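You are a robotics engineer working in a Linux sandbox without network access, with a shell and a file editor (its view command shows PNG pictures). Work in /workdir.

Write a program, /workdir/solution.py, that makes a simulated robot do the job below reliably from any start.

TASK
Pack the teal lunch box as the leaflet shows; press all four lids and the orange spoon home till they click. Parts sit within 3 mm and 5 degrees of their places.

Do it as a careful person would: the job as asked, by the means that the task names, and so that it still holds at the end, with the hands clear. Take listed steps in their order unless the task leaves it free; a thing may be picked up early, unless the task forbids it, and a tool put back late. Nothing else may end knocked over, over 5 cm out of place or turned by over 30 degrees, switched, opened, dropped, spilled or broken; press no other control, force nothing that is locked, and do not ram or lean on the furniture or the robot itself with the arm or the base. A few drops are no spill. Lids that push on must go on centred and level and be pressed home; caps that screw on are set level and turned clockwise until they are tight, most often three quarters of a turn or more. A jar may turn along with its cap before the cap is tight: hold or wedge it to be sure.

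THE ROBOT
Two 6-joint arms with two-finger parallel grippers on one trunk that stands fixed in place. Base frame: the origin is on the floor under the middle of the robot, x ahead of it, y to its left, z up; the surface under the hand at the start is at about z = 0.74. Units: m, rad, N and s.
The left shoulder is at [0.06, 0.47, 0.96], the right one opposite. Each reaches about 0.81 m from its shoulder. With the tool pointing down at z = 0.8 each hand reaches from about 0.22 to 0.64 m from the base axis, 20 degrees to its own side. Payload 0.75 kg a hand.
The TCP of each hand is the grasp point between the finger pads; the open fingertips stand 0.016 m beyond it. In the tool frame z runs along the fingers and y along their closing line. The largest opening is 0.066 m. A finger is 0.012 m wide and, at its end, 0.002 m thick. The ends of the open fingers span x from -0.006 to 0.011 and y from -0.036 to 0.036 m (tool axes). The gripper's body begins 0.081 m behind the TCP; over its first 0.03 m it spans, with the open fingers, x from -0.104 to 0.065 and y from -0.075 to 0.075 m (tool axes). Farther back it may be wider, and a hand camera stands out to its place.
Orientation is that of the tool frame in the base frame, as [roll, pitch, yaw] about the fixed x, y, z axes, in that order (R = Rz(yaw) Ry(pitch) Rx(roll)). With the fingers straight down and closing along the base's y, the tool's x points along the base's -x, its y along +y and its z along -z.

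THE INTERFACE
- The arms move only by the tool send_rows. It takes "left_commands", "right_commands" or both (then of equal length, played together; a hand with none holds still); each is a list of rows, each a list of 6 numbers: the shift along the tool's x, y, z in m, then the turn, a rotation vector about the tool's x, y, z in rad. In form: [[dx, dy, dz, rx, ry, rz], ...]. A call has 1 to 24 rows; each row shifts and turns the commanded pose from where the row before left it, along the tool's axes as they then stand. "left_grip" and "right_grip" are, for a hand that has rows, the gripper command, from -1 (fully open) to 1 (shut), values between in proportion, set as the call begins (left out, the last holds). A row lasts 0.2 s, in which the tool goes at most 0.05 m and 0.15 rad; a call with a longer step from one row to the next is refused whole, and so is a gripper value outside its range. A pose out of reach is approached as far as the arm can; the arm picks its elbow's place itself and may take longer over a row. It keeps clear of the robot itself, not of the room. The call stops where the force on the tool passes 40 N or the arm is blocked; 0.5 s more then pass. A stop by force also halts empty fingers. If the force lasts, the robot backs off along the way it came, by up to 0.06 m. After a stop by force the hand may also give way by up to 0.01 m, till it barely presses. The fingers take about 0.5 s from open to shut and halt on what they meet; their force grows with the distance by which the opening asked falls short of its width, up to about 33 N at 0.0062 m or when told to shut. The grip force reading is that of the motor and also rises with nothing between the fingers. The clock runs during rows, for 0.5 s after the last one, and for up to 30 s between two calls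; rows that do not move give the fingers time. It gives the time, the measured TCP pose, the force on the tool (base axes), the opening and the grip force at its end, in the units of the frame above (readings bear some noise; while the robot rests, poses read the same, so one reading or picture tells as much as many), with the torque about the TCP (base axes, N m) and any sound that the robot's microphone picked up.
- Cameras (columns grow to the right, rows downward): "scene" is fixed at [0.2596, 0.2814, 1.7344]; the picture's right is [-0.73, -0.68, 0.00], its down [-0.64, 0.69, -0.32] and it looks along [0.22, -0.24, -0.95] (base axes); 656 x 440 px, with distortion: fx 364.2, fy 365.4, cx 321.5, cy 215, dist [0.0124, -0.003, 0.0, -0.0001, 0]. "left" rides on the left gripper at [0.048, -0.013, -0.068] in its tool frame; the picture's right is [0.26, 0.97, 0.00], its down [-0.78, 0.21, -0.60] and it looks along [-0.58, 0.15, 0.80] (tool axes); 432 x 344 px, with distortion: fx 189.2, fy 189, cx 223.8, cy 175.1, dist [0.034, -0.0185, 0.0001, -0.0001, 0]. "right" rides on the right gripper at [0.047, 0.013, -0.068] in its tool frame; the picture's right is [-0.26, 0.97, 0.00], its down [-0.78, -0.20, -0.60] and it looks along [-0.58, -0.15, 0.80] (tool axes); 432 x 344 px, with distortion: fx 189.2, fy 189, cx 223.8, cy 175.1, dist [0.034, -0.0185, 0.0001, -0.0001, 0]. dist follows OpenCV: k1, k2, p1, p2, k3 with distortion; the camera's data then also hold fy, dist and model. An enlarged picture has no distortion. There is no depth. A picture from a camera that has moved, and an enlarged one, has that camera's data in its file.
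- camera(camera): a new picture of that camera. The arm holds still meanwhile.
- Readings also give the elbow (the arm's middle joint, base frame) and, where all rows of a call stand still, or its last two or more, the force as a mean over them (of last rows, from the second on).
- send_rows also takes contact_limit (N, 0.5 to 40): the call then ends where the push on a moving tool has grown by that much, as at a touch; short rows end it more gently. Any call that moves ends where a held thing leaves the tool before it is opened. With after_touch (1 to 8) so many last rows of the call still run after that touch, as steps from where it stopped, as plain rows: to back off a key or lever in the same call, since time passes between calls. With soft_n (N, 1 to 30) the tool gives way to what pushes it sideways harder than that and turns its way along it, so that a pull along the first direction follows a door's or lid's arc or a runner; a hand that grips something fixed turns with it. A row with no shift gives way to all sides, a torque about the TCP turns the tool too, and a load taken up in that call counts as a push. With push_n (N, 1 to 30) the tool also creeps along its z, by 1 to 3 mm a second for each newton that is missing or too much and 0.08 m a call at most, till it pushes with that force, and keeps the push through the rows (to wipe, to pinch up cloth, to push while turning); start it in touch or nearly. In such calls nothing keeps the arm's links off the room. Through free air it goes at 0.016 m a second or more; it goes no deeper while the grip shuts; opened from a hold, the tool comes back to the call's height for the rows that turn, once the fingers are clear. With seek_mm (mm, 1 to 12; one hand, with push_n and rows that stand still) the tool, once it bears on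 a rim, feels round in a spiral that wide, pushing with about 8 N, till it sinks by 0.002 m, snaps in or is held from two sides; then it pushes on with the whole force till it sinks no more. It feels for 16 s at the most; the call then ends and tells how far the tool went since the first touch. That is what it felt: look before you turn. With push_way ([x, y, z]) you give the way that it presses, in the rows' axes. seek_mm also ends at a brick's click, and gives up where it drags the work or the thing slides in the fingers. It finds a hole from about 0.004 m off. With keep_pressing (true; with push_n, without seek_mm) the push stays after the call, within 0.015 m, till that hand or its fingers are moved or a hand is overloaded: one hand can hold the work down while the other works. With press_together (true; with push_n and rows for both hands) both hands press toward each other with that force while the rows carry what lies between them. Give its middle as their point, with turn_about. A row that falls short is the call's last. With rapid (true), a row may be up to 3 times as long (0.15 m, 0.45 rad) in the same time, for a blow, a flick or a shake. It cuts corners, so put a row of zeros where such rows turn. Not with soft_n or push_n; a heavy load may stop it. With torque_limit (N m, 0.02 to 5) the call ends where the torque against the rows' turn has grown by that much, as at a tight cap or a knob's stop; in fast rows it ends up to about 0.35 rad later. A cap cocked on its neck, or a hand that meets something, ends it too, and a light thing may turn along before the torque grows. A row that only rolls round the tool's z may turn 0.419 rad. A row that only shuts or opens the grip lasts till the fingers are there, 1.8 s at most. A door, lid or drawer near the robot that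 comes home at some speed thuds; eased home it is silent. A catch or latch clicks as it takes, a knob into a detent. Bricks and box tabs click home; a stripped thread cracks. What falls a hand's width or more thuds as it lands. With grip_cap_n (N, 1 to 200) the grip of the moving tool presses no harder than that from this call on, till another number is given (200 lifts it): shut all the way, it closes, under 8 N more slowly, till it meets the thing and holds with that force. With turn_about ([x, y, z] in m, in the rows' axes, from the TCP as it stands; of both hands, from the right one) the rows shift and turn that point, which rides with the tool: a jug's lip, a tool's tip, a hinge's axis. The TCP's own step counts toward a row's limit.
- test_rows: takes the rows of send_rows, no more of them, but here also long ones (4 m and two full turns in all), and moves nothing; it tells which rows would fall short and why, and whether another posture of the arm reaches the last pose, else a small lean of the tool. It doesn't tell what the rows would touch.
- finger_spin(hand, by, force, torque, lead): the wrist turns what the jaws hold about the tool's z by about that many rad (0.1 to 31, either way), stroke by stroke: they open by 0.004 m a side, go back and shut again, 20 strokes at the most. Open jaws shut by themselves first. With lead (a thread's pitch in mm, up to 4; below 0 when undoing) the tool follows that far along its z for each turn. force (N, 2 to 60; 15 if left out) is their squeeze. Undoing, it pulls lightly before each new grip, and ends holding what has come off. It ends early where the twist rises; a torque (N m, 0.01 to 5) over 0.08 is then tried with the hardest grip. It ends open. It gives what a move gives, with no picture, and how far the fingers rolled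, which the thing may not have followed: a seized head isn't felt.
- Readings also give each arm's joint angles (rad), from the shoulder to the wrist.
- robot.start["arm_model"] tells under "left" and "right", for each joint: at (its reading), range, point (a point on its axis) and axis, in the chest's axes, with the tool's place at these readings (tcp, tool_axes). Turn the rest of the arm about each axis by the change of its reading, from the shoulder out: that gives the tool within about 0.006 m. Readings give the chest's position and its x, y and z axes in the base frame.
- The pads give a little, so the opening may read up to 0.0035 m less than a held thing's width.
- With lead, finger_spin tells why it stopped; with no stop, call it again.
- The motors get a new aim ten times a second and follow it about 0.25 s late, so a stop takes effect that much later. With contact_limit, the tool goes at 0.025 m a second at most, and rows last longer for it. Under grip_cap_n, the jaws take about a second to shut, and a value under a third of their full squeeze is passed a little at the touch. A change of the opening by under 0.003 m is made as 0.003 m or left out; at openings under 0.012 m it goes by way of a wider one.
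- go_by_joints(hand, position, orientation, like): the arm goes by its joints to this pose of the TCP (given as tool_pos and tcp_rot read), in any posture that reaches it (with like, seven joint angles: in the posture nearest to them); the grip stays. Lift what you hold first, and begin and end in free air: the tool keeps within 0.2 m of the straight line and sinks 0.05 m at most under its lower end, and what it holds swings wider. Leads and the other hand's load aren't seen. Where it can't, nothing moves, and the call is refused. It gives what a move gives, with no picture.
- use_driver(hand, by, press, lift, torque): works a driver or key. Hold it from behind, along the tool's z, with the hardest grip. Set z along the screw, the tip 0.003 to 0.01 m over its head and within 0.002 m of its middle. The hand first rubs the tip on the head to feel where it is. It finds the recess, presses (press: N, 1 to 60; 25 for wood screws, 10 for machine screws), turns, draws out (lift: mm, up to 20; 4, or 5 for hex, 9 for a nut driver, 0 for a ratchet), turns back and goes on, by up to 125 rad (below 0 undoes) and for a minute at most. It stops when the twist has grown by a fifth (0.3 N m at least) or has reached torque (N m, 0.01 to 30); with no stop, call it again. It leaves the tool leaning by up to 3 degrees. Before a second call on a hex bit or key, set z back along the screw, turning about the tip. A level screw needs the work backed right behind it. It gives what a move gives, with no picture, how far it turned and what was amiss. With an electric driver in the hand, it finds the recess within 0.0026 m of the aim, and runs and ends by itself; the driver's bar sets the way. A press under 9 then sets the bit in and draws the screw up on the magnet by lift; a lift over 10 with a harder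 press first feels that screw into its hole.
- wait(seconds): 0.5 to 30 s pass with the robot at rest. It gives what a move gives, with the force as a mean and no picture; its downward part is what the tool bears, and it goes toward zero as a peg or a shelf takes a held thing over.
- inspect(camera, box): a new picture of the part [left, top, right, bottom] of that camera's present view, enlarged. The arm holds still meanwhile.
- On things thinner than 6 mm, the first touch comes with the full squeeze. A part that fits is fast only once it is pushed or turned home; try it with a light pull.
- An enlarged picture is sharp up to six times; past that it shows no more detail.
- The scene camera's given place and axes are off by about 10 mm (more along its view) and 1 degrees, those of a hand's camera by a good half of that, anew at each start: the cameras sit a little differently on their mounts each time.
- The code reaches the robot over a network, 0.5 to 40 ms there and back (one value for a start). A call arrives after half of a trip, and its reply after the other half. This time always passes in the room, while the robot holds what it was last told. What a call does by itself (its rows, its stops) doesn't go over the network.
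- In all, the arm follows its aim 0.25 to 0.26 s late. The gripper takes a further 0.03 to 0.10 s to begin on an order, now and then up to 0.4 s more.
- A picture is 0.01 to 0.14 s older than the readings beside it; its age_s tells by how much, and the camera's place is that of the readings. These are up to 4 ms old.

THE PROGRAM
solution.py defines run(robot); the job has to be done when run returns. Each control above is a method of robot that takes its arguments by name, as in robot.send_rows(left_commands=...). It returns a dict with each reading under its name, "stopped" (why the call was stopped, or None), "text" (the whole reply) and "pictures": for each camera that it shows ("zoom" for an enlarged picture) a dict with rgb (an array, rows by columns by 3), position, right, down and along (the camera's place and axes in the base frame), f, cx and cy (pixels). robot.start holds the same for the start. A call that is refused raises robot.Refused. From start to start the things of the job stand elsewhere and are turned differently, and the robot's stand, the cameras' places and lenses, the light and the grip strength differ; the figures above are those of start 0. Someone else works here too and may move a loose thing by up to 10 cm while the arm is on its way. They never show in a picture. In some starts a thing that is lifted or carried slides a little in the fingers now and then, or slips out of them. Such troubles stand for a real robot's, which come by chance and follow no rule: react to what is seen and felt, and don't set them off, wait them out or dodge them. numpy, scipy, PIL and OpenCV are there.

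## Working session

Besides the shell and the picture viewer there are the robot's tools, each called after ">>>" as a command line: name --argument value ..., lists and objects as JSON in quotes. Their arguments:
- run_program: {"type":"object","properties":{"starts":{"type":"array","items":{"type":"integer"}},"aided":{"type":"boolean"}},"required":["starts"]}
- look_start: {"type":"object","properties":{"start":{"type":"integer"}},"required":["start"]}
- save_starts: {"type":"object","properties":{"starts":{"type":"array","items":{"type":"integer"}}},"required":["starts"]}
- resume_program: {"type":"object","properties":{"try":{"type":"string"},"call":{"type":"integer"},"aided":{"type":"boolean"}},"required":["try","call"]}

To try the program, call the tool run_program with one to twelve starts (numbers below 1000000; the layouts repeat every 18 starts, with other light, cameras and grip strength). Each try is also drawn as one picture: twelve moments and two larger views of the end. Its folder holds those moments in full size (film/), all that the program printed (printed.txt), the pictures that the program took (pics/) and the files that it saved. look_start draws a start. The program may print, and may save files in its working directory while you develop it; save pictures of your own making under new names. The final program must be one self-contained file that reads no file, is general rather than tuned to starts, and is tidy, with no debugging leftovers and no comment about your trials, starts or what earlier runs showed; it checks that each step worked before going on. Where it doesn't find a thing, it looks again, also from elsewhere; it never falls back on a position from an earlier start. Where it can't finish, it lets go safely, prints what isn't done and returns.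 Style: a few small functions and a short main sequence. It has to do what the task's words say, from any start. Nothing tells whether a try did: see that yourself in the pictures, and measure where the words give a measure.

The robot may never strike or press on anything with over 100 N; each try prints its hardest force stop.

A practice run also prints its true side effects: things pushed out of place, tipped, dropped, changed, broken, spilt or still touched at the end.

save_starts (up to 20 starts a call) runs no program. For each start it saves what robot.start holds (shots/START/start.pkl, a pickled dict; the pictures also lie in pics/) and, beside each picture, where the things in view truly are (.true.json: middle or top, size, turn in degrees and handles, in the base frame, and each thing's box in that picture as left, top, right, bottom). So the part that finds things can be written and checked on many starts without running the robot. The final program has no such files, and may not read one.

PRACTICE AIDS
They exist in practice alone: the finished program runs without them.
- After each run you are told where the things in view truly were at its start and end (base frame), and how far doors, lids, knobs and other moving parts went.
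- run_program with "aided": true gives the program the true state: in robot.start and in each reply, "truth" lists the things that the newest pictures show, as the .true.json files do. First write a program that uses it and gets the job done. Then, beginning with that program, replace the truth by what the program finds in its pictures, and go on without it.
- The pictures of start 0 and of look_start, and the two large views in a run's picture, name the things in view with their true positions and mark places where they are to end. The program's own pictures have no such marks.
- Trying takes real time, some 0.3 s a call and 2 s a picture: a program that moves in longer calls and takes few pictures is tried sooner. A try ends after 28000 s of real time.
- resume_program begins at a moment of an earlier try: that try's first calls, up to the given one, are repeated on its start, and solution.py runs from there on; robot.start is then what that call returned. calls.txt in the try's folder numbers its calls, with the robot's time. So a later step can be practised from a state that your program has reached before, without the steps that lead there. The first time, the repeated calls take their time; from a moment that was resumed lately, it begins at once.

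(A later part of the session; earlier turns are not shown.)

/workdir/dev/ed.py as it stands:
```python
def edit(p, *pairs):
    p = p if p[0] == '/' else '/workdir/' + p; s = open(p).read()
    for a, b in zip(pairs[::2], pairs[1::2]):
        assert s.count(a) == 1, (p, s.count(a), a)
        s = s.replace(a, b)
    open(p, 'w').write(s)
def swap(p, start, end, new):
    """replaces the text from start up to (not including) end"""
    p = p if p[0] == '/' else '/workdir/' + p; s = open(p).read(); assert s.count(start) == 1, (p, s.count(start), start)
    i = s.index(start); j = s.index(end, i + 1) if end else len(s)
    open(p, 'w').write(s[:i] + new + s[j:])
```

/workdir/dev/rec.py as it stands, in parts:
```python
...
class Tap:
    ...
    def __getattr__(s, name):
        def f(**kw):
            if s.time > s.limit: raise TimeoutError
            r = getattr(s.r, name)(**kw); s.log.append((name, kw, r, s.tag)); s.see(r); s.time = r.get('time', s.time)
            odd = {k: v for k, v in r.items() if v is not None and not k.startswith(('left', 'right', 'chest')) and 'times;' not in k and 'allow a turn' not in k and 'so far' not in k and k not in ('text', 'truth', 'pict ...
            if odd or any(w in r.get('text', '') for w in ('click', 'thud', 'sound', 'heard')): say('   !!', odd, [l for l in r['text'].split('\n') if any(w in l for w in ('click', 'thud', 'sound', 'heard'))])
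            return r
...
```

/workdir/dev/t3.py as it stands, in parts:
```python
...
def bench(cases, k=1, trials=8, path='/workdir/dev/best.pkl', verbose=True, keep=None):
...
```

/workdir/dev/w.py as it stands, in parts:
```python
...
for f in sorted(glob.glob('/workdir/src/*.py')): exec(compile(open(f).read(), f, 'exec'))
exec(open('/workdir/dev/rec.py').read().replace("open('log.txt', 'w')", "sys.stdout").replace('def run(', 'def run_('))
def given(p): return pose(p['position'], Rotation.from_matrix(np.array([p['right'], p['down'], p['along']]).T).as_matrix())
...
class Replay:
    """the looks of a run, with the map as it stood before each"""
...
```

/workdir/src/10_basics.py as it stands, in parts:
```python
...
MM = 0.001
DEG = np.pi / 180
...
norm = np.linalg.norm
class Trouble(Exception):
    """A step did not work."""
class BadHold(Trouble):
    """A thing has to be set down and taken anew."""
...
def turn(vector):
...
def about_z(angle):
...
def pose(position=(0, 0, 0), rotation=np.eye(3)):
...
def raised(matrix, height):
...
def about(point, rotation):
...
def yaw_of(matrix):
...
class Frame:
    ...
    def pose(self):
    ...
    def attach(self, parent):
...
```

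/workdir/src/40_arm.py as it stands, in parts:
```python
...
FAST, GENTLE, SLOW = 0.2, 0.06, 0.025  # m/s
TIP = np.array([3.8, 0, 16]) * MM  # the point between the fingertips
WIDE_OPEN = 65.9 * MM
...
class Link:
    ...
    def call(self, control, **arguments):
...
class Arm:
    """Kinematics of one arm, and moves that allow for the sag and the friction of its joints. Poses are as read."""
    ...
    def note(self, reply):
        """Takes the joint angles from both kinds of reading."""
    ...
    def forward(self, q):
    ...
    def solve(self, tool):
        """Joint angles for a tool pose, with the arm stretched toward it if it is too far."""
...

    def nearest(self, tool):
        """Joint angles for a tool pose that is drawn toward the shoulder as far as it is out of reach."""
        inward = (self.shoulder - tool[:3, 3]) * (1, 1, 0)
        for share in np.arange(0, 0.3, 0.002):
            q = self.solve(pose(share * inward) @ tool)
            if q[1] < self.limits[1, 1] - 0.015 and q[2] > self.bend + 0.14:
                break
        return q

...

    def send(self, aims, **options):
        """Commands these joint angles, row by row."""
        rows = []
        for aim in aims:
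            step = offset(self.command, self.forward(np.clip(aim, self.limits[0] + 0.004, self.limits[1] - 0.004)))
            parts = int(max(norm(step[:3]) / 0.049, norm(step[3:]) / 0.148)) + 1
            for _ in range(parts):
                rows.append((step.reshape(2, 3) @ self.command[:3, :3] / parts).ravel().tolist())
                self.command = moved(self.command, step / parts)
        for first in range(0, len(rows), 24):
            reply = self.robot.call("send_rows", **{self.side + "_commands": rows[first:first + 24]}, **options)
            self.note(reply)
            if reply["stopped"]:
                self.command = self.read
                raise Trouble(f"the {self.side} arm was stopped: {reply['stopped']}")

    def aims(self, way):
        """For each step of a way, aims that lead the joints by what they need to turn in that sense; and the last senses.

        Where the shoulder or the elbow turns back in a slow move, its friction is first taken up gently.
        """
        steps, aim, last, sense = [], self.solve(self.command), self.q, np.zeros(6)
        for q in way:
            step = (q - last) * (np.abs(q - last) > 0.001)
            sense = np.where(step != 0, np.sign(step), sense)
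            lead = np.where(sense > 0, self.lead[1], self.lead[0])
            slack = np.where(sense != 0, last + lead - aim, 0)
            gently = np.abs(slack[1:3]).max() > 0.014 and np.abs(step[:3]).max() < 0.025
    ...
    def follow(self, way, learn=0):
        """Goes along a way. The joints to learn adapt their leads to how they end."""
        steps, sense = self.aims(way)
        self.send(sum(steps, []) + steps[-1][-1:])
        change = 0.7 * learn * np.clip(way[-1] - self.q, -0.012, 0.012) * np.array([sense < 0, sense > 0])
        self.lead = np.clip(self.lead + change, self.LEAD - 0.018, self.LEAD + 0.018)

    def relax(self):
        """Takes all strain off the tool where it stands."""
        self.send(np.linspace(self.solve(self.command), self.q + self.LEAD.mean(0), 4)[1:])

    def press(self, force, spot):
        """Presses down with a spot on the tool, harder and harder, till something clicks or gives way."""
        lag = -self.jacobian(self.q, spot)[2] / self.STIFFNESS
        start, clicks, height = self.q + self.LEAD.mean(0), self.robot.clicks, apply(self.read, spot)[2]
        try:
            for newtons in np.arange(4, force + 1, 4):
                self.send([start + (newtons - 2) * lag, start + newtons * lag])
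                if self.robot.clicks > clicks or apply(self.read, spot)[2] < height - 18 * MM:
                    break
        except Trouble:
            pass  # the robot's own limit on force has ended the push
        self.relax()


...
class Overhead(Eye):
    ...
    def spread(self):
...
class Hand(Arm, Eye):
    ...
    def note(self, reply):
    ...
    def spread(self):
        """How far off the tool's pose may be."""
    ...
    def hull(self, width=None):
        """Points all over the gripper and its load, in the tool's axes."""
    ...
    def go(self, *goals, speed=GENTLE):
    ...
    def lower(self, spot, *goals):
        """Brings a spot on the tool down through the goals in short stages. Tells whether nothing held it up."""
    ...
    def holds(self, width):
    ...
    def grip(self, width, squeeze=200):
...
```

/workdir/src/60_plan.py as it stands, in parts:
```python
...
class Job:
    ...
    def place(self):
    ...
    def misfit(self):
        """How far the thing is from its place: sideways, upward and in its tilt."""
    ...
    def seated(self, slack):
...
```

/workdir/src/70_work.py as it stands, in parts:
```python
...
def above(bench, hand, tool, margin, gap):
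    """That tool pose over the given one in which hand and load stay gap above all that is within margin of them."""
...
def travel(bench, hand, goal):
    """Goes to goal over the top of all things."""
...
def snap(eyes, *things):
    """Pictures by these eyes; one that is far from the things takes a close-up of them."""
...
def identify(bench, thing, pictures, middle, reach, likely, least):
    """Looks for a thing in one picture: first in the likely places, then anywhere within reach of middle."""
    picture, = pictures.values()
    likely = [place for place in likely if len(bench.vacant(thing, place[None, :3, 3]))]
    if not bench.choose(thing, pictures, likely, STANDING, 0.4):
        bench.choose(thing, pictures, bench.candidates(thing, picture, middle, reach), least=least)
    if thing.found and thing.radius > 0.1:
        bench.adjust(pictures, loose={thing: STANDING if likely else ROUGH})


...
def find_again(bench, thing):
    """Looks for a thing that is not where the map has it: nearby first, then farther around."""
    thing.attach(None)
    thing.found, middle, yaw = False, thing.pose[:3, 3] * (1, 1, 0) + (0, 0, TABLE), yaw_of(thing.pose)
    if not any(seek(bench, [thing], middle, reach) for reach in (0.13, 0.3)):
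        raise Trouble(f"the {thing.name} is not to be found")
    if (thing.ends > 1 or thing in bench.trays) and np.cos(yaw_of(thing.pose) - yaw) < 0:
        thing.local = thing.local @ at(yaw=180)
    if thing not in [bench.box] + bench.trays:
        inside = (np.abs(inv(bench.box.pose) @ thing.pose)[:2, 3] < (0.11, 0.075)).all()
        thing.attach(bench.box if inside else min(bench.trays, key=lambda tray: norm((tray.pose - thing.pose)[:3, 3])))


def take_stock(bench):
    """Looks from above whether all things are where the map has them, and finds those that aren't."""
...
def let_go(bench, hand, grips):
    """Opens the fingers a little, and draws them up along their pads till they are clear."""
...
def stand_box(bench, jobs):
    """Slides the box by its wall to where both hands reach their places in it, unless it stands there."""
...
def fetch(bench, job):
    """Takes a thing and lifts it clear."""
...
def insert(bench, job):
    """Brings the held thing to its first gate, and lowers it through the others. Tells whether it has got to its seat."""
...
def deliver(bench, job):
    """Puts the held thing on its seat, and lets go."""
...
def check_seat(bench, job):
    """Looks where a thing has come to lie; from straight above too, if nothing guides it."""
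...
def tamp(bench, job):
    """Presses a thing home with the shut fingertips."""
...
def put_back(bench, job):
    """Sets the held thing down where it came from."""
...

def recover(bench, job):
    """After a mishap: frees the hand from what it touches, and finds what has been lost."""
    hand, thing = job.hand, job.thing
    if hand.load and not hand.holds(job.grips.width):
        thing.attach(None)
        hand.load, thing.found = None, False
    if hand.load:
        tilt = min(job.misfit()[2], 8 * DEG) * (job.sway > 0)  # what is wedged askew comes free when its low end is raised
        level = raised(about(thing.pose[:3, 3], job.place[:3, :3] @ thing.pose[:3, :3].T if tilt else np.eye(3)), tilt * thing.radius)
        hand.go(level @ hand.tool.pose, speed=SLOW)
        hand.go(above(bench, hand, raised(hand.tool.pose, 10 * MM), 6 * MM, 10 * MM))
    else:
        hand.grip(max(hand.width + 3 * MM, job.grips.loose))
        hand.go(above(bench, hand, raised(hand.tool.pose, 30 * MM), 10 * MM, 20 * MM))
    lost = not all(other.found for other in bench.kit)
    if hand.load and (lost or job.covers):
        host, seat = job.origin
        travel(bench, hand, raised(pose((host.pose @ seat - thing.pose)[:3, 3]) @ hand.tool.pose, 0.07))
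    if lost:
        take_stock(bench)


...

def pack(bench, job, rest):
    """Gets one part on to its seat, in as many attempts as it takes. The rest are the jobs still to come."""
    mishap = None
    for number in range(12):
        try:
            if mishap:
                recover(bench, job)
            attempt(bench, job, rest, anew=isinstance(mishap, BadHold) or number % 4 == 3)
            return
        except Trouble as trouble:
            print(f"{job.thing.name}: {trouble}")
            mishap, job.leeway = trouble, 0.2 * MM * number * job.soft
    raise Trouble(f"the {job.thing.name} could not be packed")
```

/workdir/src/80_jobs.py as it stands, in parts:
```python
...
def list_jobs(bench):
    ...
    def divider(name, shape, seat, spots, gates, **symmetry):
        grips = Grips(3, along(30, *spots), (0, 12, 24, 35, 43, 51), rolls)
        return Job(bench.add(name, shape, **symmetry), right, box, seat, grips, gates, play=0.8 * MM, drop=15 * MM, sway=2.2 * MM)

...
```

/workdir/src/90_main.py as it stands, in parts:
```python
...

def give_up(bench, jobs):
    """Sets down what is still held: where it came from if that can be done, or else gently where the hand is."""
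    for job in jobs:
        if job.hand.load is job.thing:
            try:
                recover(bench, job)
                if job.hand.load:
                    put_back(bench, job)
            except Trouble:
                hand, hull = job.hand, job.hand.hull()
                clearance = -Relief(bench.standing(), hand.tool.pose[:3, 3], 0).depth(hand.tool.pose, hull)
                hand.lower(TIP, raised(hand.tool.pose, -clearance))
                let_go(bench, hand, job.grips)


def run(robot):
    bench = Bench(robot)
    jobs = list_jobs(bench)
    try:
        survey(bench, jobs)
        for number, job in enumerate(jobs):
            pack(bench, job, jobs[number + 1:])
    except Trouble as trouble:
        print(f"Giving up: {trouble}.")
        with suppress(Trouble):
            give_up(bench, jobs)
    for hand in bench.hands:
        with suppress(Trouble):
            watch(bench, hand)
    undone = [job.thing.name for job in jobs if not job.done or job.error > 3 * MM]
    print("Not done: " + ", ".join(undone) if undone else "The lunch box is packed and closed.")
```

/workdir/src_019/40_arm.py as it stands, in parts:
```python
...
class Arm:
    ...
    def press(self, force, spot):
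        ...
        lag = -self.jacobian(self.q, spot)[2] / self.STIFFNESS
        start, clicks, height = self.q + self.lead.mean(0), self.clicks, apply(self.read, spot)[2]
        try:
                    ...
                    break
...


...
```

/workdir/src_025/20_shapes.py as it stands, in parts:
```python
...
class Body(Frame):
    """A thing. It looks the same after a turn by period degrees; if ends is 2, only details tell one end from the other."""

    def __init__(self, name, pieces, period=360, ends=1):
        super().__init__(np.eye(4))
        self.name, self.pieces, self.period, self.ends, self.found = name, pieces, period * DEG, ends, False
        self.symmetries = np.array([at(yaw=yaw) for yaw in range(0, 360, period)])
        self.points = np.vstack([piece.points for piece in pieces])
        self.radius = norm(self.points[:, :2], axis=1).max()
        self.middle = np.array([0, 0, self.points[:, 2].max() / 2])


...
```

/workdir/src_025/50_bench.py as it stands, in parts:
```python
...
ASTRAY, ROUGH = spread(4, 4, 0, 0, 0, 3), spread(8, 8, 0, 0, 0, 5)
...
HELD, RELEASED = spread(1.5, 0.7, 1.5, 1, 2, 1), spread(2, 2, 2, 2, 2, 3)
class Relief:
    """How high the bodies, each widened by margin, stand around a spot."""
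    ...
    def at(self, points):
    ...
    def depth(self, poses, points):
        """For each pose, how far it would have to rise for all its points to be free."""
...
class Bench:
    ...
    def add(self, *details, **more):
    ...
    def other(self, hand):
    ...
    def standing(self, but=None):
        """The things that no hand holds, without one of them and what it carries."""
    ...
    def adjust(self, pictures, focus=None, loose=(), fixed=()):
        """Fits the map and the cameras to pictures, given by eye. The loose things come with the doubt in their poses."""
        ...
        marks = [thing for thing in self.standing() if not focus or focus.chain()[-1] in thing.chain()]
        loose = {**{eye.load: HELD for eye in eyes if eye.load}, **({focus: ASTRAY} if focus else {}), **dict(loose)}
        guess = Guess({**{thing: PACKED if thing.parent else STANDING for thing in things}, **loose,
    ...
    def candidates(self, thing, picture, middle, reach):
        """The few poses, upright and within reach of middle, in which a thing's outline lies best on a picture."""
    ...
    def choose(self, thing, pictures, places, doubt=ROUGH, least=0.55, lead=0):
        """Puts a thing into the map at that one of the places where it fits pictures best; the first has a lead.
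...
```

```bash
cd /workdir && cp -r src src_026 && ./lg 020_start3 52 100 | cut -c1-170 | head -50
```

```text
52 lower True [-0.5 -0.5 -0.5 0.5 0 -0.1]
53 grip r 0 -> 1.8 32.2
54 deliver long divider
54 choose_seat -> (0, np.float64(0)) cpu 0
55 !! {'stopped': 'stopped in row 5 (right hand): the held thing left the tool; the commanded pose is now the measured one', 'stopped in row 5 (right hand)': 'the held th
55 TROUBLE long divider: the right arm was stopped: stopped in row 5 (right hand): the held thing left the tool; the commanded pose is now the measured one
57 take_stock
59 look r [1.7 -1.4 -0.9 0.1 -0.5 0] tealunbox:.84/150
60 look s [0 0 1.1 0 0 0] tealunbox:.98/187
61 look s [0 0 -0.3 0 0 0] tealunbox:.95/75
62 look s [0 -0.1 0.9 0 0 0] tealunbox:.94/76
62 find_again long divider
63 look s [0.1 0.1 -2.5 0 0 0] tealunbox:.87/115
63 look s [0 0 -0.6 0 0 0] tealunbox:.85/115 londiv:.67/65
63 seek -> True cpu 0.8
63 choose_stand -> (array([412.1, 114.8]), -86, None) cpu 0.6
63 fetch long divider
63 choose_grip -> ('[65 0 32.8] [-35 0 180]', '[-35 0 180]') cpu 0.1
66 look r [-0.7 0.7 -1.1 0.2 0.3 -0.1] tealunbox:.61/34 londiv:.83/38
72 look r [-0.1 -0.3 -0.2 0.1 -0.1 0.1] tealunbox:.51/31 londiv:.44/59
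74 lower True [-0.2 0.7 0.7 0.6 0 -0.3]
75 grip r 0 -> 1.8 33.2
76 deliver long divider
76 choose_seat -> (0, np.float64(0)) cpu 0
79 look l [-6.2 -3.9 -2 -0.1 0.5 0.1] r [-3.4 -3.6 -1.1 -0.4 -0.5 -0.6] tealunbox:.72/190 londiv:.84/110
79  in box [3.9 8.7 87 0.9 -4.9 -0.1] tilt [5] map-true [0.6 0.4 0]
79 choose_seat -> (0, np.float64(12.5)) cpu 0
88 look l [0.1 -0.2 -0.1 0 -0.1 0] r [-0.3 0.9 -1.2 0.2 -0.4 0.1] tealunbox:.71/218 londiv:.88/124
88  in box [0.3 11.1 67 1.1 -1.5 0.1] tilt [1] map-true [1.3 0.6 0.1]
96 look l [0.1 0 0.1 0 0 0] r [-0.1 -0.2 -0.1 0 -0.1 0.1] tealunbox:.68/225 londiv:.88/121
96  in box [3.3 12.4 65 0.4 -1.7 -0.3] tilt [1] map-true [1.1 1.3 -0.9]
```

```bash
cd /workdir && ./p <<'EOF'
from ed import *
# wrist bend on the way, resync, common-mode leads
swap('src/40_arm.py', '    def nearest(self, tool):', '    def send(', '''    def nearest(self, tool, bend=-np.inf):
        """Joint angles for a tool pose that is drawn toward the shoulder as far as it is out of reach, and raised till the wrist has a bend."""
        inward = pose(0.002 * (self.shoulder - tool[:3, 3]) * (1, 1, 0))
        for _ in range(150):
            q = self.solve(tool)
            too_far = q[1] > self.limits[1, 1] - 0.015 or q[2] < self.bend + 0.14
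            if not too_far and q[4] * np.cos(q[3]) > bend:
                break
            tool = inward @ tool if too_far else raised(tool, 2 * MM)
        return q

    def way(self, start, goal, speed):
        """Joint angles, row by row, for a straight way on which the tool turns about the vertical as its wrist allows."""
        shift, change = goal[:3, 3] - start[:3, 3], goal[:3, :3] @ start[:3, :3].T
        short, bend = yaw_of(change), min(0.35, *(q[4] * np.cos(q[3]) for q in map(self.nearest, (start, goal)))) - 0.03
        tilt, ways = Rotation.from_matrix(about_z(-short) @ change).as_rotvec(), []
        for spin in (short, short - np.copysign(2 * np.pi, short))[:1 + (abs(short) > 0.05)]:
            count = int(max(norm(shift), 0.3 * (abs(spin) + norm(tilt))) / (0.2 * speed)) + 1
            steps = np.r_[0.5, np.ones(count - 1), 0.5] if speed > SLOW else np.ones(count)
            ways.append([self.nearest(pose(start[:3, 3] + s * shift, about_z(s * spin) @ turn(s * tilt) @ start[:3, :3]), bend)
                         for s in np.cumsum(steps) / count])
        return min(ways, key=lambda way: np.abs(np.diff([self.solve(start)] + way, axis=0)).sum())

''')
edit('src/40_arm.py', '''                raise Trouble(f"the {self.side} arm was stopped: {reply['stopped']}")
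''', '''                raise Trouble(f"the {self.side} arm was stopped: {reply['stopped']}")
            if "out of reach" in reply["text"]:
                self.restart()
                raise Trouble(f"the {self.side} arm fell short")

    def restart(self):
        """Makes the present pose the commanded one, with the arm in its usual posture."""
        angles, like = Rotation.from_matrix(self.read[:3, :3]).as_euler("xyz"), np.insert(self.solve(self.read), 2, 0)
        with suppress(Trouble):
            self.note(self.robot.call("go_by_joints", hand=self.side, position=self.read[:3, 3].tolist(),
                                      orientation=angles.tolist(), like=like.tolist()))
        self.command = self.read
''', '''        self.lead = np.clip(self.lead + change''', '''        change[:, 1:3] = change[:, 1:3].sum(0)  # the arm's weight shifts both leads of the shoulder and the elbow alike
        self.lead = np.clip(self.lead + change''',
'self.q + self.LEAD.mean(0), 4)', 'self.q + self.lead.mean(0), 4)', 'start, clicks, height = self.q + self.LEAD.mean(0)', 'start, clicks, height = self.q + self.lead.mean(0)')

# dividers may lean
edit('src/20_shapes.py', '''    """A thing. It looks the same after a turn by period degrees; if ends is 2, only details tell one end from the other."""

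    def __init__(self, name, pieces, period=360, ends=1):
        super().__init__(np.eye(4))
''', '''    """A thing. It looks the same after a turn by period degrees; if ends is 2, only details tell one end from the other.

    A thin one may lean, or hang high, in what holds it.
    """

    def __init__(self, name, pieces, period=360, ends=1, thin=False):
        super().__init__(np.eye(4))
        self.askew = spread(0, 0, 1.5, 2.5, 2.5, 0) * thin
''')
edit('src/50_bench.py', '{focus: ASTRAY} if focus', '{focus: ASTRAY + focus.askew} if focus')
edit('src/70_work.py', 'bench.candidates(thing, picture, middle, reach), least=least)', 'bench.candidates(thing, picture, middle, reach), ROUGH + thing.askew, least)')
edit('src/80_jobs.py', 'bench.add(name, shape, **symmetry)', 'bench.add(name, shape, thin=True, **symmetry)')

# slips on to the seat, holds that can't be put back
swap('src/70_work.py', 'def recover(bench, job):', 'def pack(', '''def carry_back(bench, job):
    """Takes the held thing to above where it came from."""
    hand, (host, seat) = job.hand, job.origin
    travel(bench, hand, raised(pose((host.pose @ seat - job.thing.pose)[:3, 3]) @ hand.tool.pose, 0.07))


def recover(bench, job):
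    """After a mishap: frees the hand from what it touches, and finds what has been lost."""
    hand, thing = job.hand, job.thing
    slipped = hand.load and not hand.holds(job.grips.width)
    if slipped:
        thing.attach(job.host)
        hand.load, thing.found = None, False
    if hand.load:
        tilt = min(job.misfit()[2], 8 * DEG) * (job.sway > 0)  # what is wedged askew comes free when its low end is raised
        level = raised(about(thing.pose[:3, 3], job.place[:3, :3] @ thing.pose[:3, :3].T if tilt else np.eye(3)), tilt * thing.radius)
        hand.go(level @ hand.tool.pose, speed=SLOW)
        hand.go(above(bench, hand, raised(hand.tool.pose, 10 * MM), 6 * MM, 10 * MM))
    else:
        hand.grip(max(hand.width + 3 * MM, job.grips.loose))
        hand.go(above(bench, hand, raised(hand.tool.pose, 30 * MM), 10 * MM, 20 * MM))
    if slipped and job.misfit()[0] < 10 * MM:
        hand.grip(WIDE_OPEN)
        bench.choose(thing, snap(bench.hands, job.host), [raised(job.seat, job.stroke)], RELEASED, 0.65)
    lost = not all(other.found for other in bench.kit)
    if hand.load and (lost or job.covers):
        carry_back(bench, job)
    if lost:
        take_stock(bench)


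def attempt(bench, job, rest, anew):
    """Tries once to get a part on to its seat. If it is still held, it is first set down and taken anew on demand."""
    if job.hand.load and anew:
        with suppress(BadHold):
            put_back(bench, job)
    if not job.hand.load and not job.seated(job.slack):
        stand_box(bench, [job] + rest)
        fetch(bench, job)
    if job.hand.load:
        deliver(bench, job)
    check_seat(bench, job)
    for _ in range(2):
        if not job.done:
            tamp(bench, job)
            check_seat(bench, job)
    if not job.done:
        raise Trouble(f"the {job.thing.name} does not click")


''')
swap('src/90_main.py', 'def give_up(', 'def run(', '''def give_up(bench, job):
    """Sets down what is still held: on the place that it came from if that can be done, or else gently beside it."""
    hand = job.hand
    with suppress(Trouble):
        recover(bench, job)
        if hand.load:
            put_back(bench, job)
    if hand.load:
        carry_back(bench, job)
        clearance = -Relief(bench.standing(), hand.tool.pose[:3, 3], 0).depth(hand.tool.pose, hand.hull())
        hand.lower(TIP, raised(hand.tool.pose, -clearance))
        let_go(bench, hand, job.grips)


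''')
edit('src/90_main.py', '''        with suppress(Trouble):
            give_up(bench, jobs)
    for hand''', '''    for job in jobs:
        if job.hand.load is job.thing:
            with suppress(Trouble):
                give_up(bench, job)
    for hand''')
EOF
cat src/90_main.py; ./p <<'EOF'
from w import *
# the way of 111
R = Replay('026_start111')
class F: start = R.L[0][2]
h = Arm(F, 'right')
a = h.forward(np.array([0.33, 1.04, 0.69, 0.95, 1.2, -1.45])); c = h.forward(np.array([1.35, 0.84, 1.11, -0.95, 1.11, 1.78]))
t = time.time(); W = h.way(a, c, FAST); print(time.time() - t)
for q in W: print(q, h.forward(q)[:3, 3])
del R
# false positives for a lid on an open pot
Q = Replay('026_start116')
for e in Q.S:
    if e[1] and 'pot' in e[1] and len(e[2]) == 2 and e[4]:
        b, jobs, P, focus, loose = Q.at(e[0], -1); b.adjust(P, focus, loose)
        out = []
        for job in jobs[6:9]:
            if job.host.parent is b.box:
                th = job.thing; on = th.parent is job.host; th.attach(job.host); before = th.local; th.found = False
                sh = [l for l in np.arange(0.2, 1, 0.05) if bench_ok(b, th, P, job, l)] if 0 else None
                for least in np.arange(1, 0.1, -0.05):
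                    if b.choose(th, P, [raised(job.seat, job.stroke)], RELEASED, least): break
                out.append(f'{th.name} {"ON" if on else "off"} {least:.2f}'); th.local = before; th.found = True
        print(e[0], e[1], out)
EOF
```

```text
# ---------------------------------------------------------------- the whole job

def give_up(bench, job):
    """Sets down what is still held: on the place that it came from if that can be done, or else gently beside it."""
    hand = job.hand
    with suppress(Trouble):
        recover(bench, job)
        if hand.load:
            put_back(bench, job)
    if hand.load:
        carry_back(bench, job)
        clearance = -Relief(bench.standing(), hand.tool.pose[:3, 3], 0).depth(hand.tool.pose, hand.hull())
        hand.lower(TIP, raised(hand.tool.pose, -clearance))
        let_go(bench, hand, job.grips)


def run(robot):
    bench = Bench(robot)
    jobs = list_jobs(bench)
    try:
        survey(bench, jobs)
        for number, job in enumerate(jobs):
            pack(bench, job, jobs[number + 1:])
    except Trouble as trouble:
        print(f"Giving up: {trouble}.")
    for job in jobs:
        if job.hand.load is job.thing:
            with suppress(Trouble):
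                give_up(bench, job)
    for hand in bench.hands:
        with suppress(Trouble):
            watch(bench, hand)
    undone = [job.thing.name for job in jobs if not job.done or job.error > 3 * MM]
    print("Not done: " + ", ".join(undone) if undone else "The lunch box is packed and closed.")
0.11925196647644043
[ 0.36  0.94  0.89  0.98  1.07 -1.48] [ 0.6  -0.11  0.89]
[ 0.42  0.8   1.16  1.04  0.85 -1.5 ] [ 0.58 -0.1   0.89]
[ 0.49  0.68  1.34  1.07  0.67 -1.43] [ 0.56 -0.08  0.91]
[ 0.58  0.53  1.42  0.93  0.54 -1.15] [ 0.53 -0.06  0.95]
[ 0.67  0.45  1.48  0.68  0.42 -0.78] [ 0.51 -0.05  0.98]
[ 0.77  0.4   1.52  0.25  0.33 -0.23] [ 0.49 -0.03  0.99]
[ 0.88  0.39  1.54 -0.3   0.34  0.44] [ 0.46 -0.02  0.99]
[ 0.98  0.41  1.54 -0.71  0.43  0.97] [ 0.44 -0.    0.97]
[ 1.08  0.48  1.52 -0.94  0.55  1.33] [0.41 0.01 0.95]
[ 1.17  0.6   1.48 -1.07  0.67  1.61] [0.39 0.03 0.9 ]
[ 1.25  0.7   1.37 -1.06  0.83  1.74] [0.37 0.05 0.88]
[ 1.32  0.79  1.21 -0.98  1.01  1.77] [0.34 0.06 0.88]
[ 1.35  0.84  1.11 -0.95  1.11  1.78] [0.33 0.07 0.88]
228 green guacamole pot ['green pot lid off 0.15']
265 red salsa pot ['green pot lid off 0.15', 'red pot lid off 0.15']
310 yellow queso pot ['green pot lid off 0.15', 'red pot lid off 0.15', 'yellow pot lid off 0.15']
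357 green pot lid ['green pot lid ON 0.90', 'red pot lid off 0.15', 'yellow pot lid off 0.15']
372 green pot lid ['green pot lid ON 0.80', 'red pot lid off 0.15', 'yellow pot lid off 0.15']
420 red pot lid ['green pot lid ON 0.80', 'red pot lid ON 0.95', 'yellow pot lid off 0.15']
464 yellow pot lid ['green pot lid ON 0.30', 'red pot lid ON 0.95', 'yellow pot lid ON 0.90']
478 yellow pot lid ['green pot lid ON 0.35', 'red pot lid ON 0.90', 'yellow pot lid ON 0.90']
```

```bash
cd /workdir && ./p <<'EOF'
from ed import *
edit('src/70_work.py', '''        thing.attach(job.host)
        hand.load, thing.found = None, False
''', '''        thing.attach(None)
        hand.load, thing.found = None, False
''', '''        hand.grip(WIDE_OPEN)
        bench.choose(thing, snap(bench.hands, job.host)''', '''        hand.grip(WIDE_OPEN)
        thing.attach(job.host)
        bench.choose(thing, snap(bench.hands, job.host)''',
'if not job.hand.load and not job.seated(job.slack):', 'if not job.hand.load and (anew or not job.seated(job.slack)):',
'raise Trouble(f"the {job.thing.name} does not click")', 'raise BadHold(f"the {job.thing.name} does not click")')
edit('dev/rec.py', "if v is not None and not k.startswith(('left', 'right', 'chest'))", "if v is not None and ('out of reach' in k or not k.startswith(('left', 'right', 'chest')))")
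EOF
./mk dev/none.py; cat judge; cat tr
```

```text
#!/usr/bin/env python3
# judge RUN...: end errors from the truth in aided logs;  judge - : from pasted "truly, at the end" lines
import sys, re, glob, pickle, numpy as np
P = {'long divider': [(0, 10.5)], 'short divider': [(6, -32.5), (38, -32.5)], 'green guacamole pot': [(-70, 45)], 'red salsa pot': [(0, 45)], 'yellow queso pot': [(70, 45)], 'green pot lid': [(-70, 45)], 'red pot lid': [(0, 45)], 'yellow pot lid': [(70, 45)],
     'foil burrito': [(-53.2, -54.3), (-53.2, -10.8)], 'blue ice pack': [(22, -32.5)], 'mandarin': [(75.2, -32.5)], 'lunch box lid': [(0, 0)], 'orange spoon': [(20.5, -50)]}
Z = {'long divider': 767, 'short divider': 767, 'green guacamole pot': 764, 'red salsa pot': 764, 'yellow queso pot': 764, 'green pot lid': 782.3, 'red pot lid': 782.3, 'yellow pot lid': 782.3, 'foil burrito': 762, 'blue ice pack': 766, 'mandarin': 762, 'lunch box lid': 806, 'orange spoon': 807}
YAW = {'long divider': 0, 'short divider': 90, 'foil burrito': 0, 'blue ice pack': 90, 'lunch box lid': 0, 'orange spoon': 0}
def one(T, out):
    box = next((x for x in T if x['name'] == 'teal lunch box'), None)
    if not box: return
    a = np.radians(box['yaw']); R = np.array([[np.cos(a), np.sin(a)], [-np.sin(a), np.cos(a)]])
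    for x in T:
        if x['name'] in P:
            p = R @ (np.array(x['centre'][:2]) - box['centre'][:2]) * 1000; k = int(np.argmin([np.hypot(*(p - q)) for q in P[x['name']]])); e = p - P[x['name']][k]
            per = 360 if x['name'] in ('orange spoon', 'long divider', 'lunch box lid') else 180
            yaw = (x['yaw'] - box['yaw'] - YAW[x['name']] + per / 2) % per - per / 2 if x['name'] in YAW else 0
            if np.hypot(*e) < 40 or (x['name'], k) not in out: out[x['name'], k] = (e, x['centre'][2] * 1000 - Z[x['name']], yaw, x.get('tilt') or 0)
def show(tag, out):
    s = ''; bad = []
    for n in P:
        for k in range(len(P[n])):
            if (n, k) not in out: s += f' [{n}: unseen]'; continue
            e, z, yaw, t = out[n, k]; r = np.hypot(*e)
            if r > 3 or abs(z) > 1.1 or abs(yaw) > 5 or 5 < t < 175: bad.append(f'{n}{k} {e.round(1)} z{z:.0f} yaw{yaw:.0f} t{t}')
            if n in ('foil burrito', 'blue ice pack', 'mandarin') or r > 2: s += f' {n.split()[-1][:4]}({e[0]:.1f},{e[1]:.1f})={r:.1f}'
    print(tag, 'BAD ' + '; '.join(bad) if bad else 'ok', s)
if sys.argv[1] == '-':
    for i, l in enumerate(l for l in sys.stdin if 'middle' in l):
        T = [dict(name=m[0].split(': ')[-1].strip(), centre=[float(v) for v in m[1].split(',')], yaw=float(m[2])) for m in re.findall(r'([^;]*?) (?:middle )?\[([^\]]*)\], turned (\S+)', l)]; out = {}; one(T, out); show(i, out)
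else:
    for run in sys.argv[1:]:
        for d in sorted(glob.glob(f'/workdir/runs/{run}*/log.pkl')):
            out = {}
            for e in pickle.load(open(d, 'rb')): one(e[2].get('truth') or [], out)
            show(d.split('/')[-2], out)
#!/bin/bash
# tr RUN : troubles of each start
cd /workdir; for d in runs/$1_start*; do echo "== $(basename $d) $(tail -1 $d/log.txt | cut -d']' -f1)] $(grep -E "TROUBLE|Traceback" $d/log.txt | sed -E 's/^\[([0-9]+) [0-9]+ [0-9]+\] TROUBLE/\1/; s/the (left|right) arm was stopped: stopped in row [0-9]+ \((left|right) hand\)://; s/; the commanded.*//' | cut -c1-100 | awk -F': ' '{printf "%s|%s; ", $1, (NF>1?$NF:"")}' | sed -E 's/the (foil burrito|short divider|long divider|lunch box lid|blue ice pack|mandarin|orange spoon|[a-z]+ pot lid|[a-z]+ [a-z]+ pot) //g' | cut -c1-${2:-900})"; done
```

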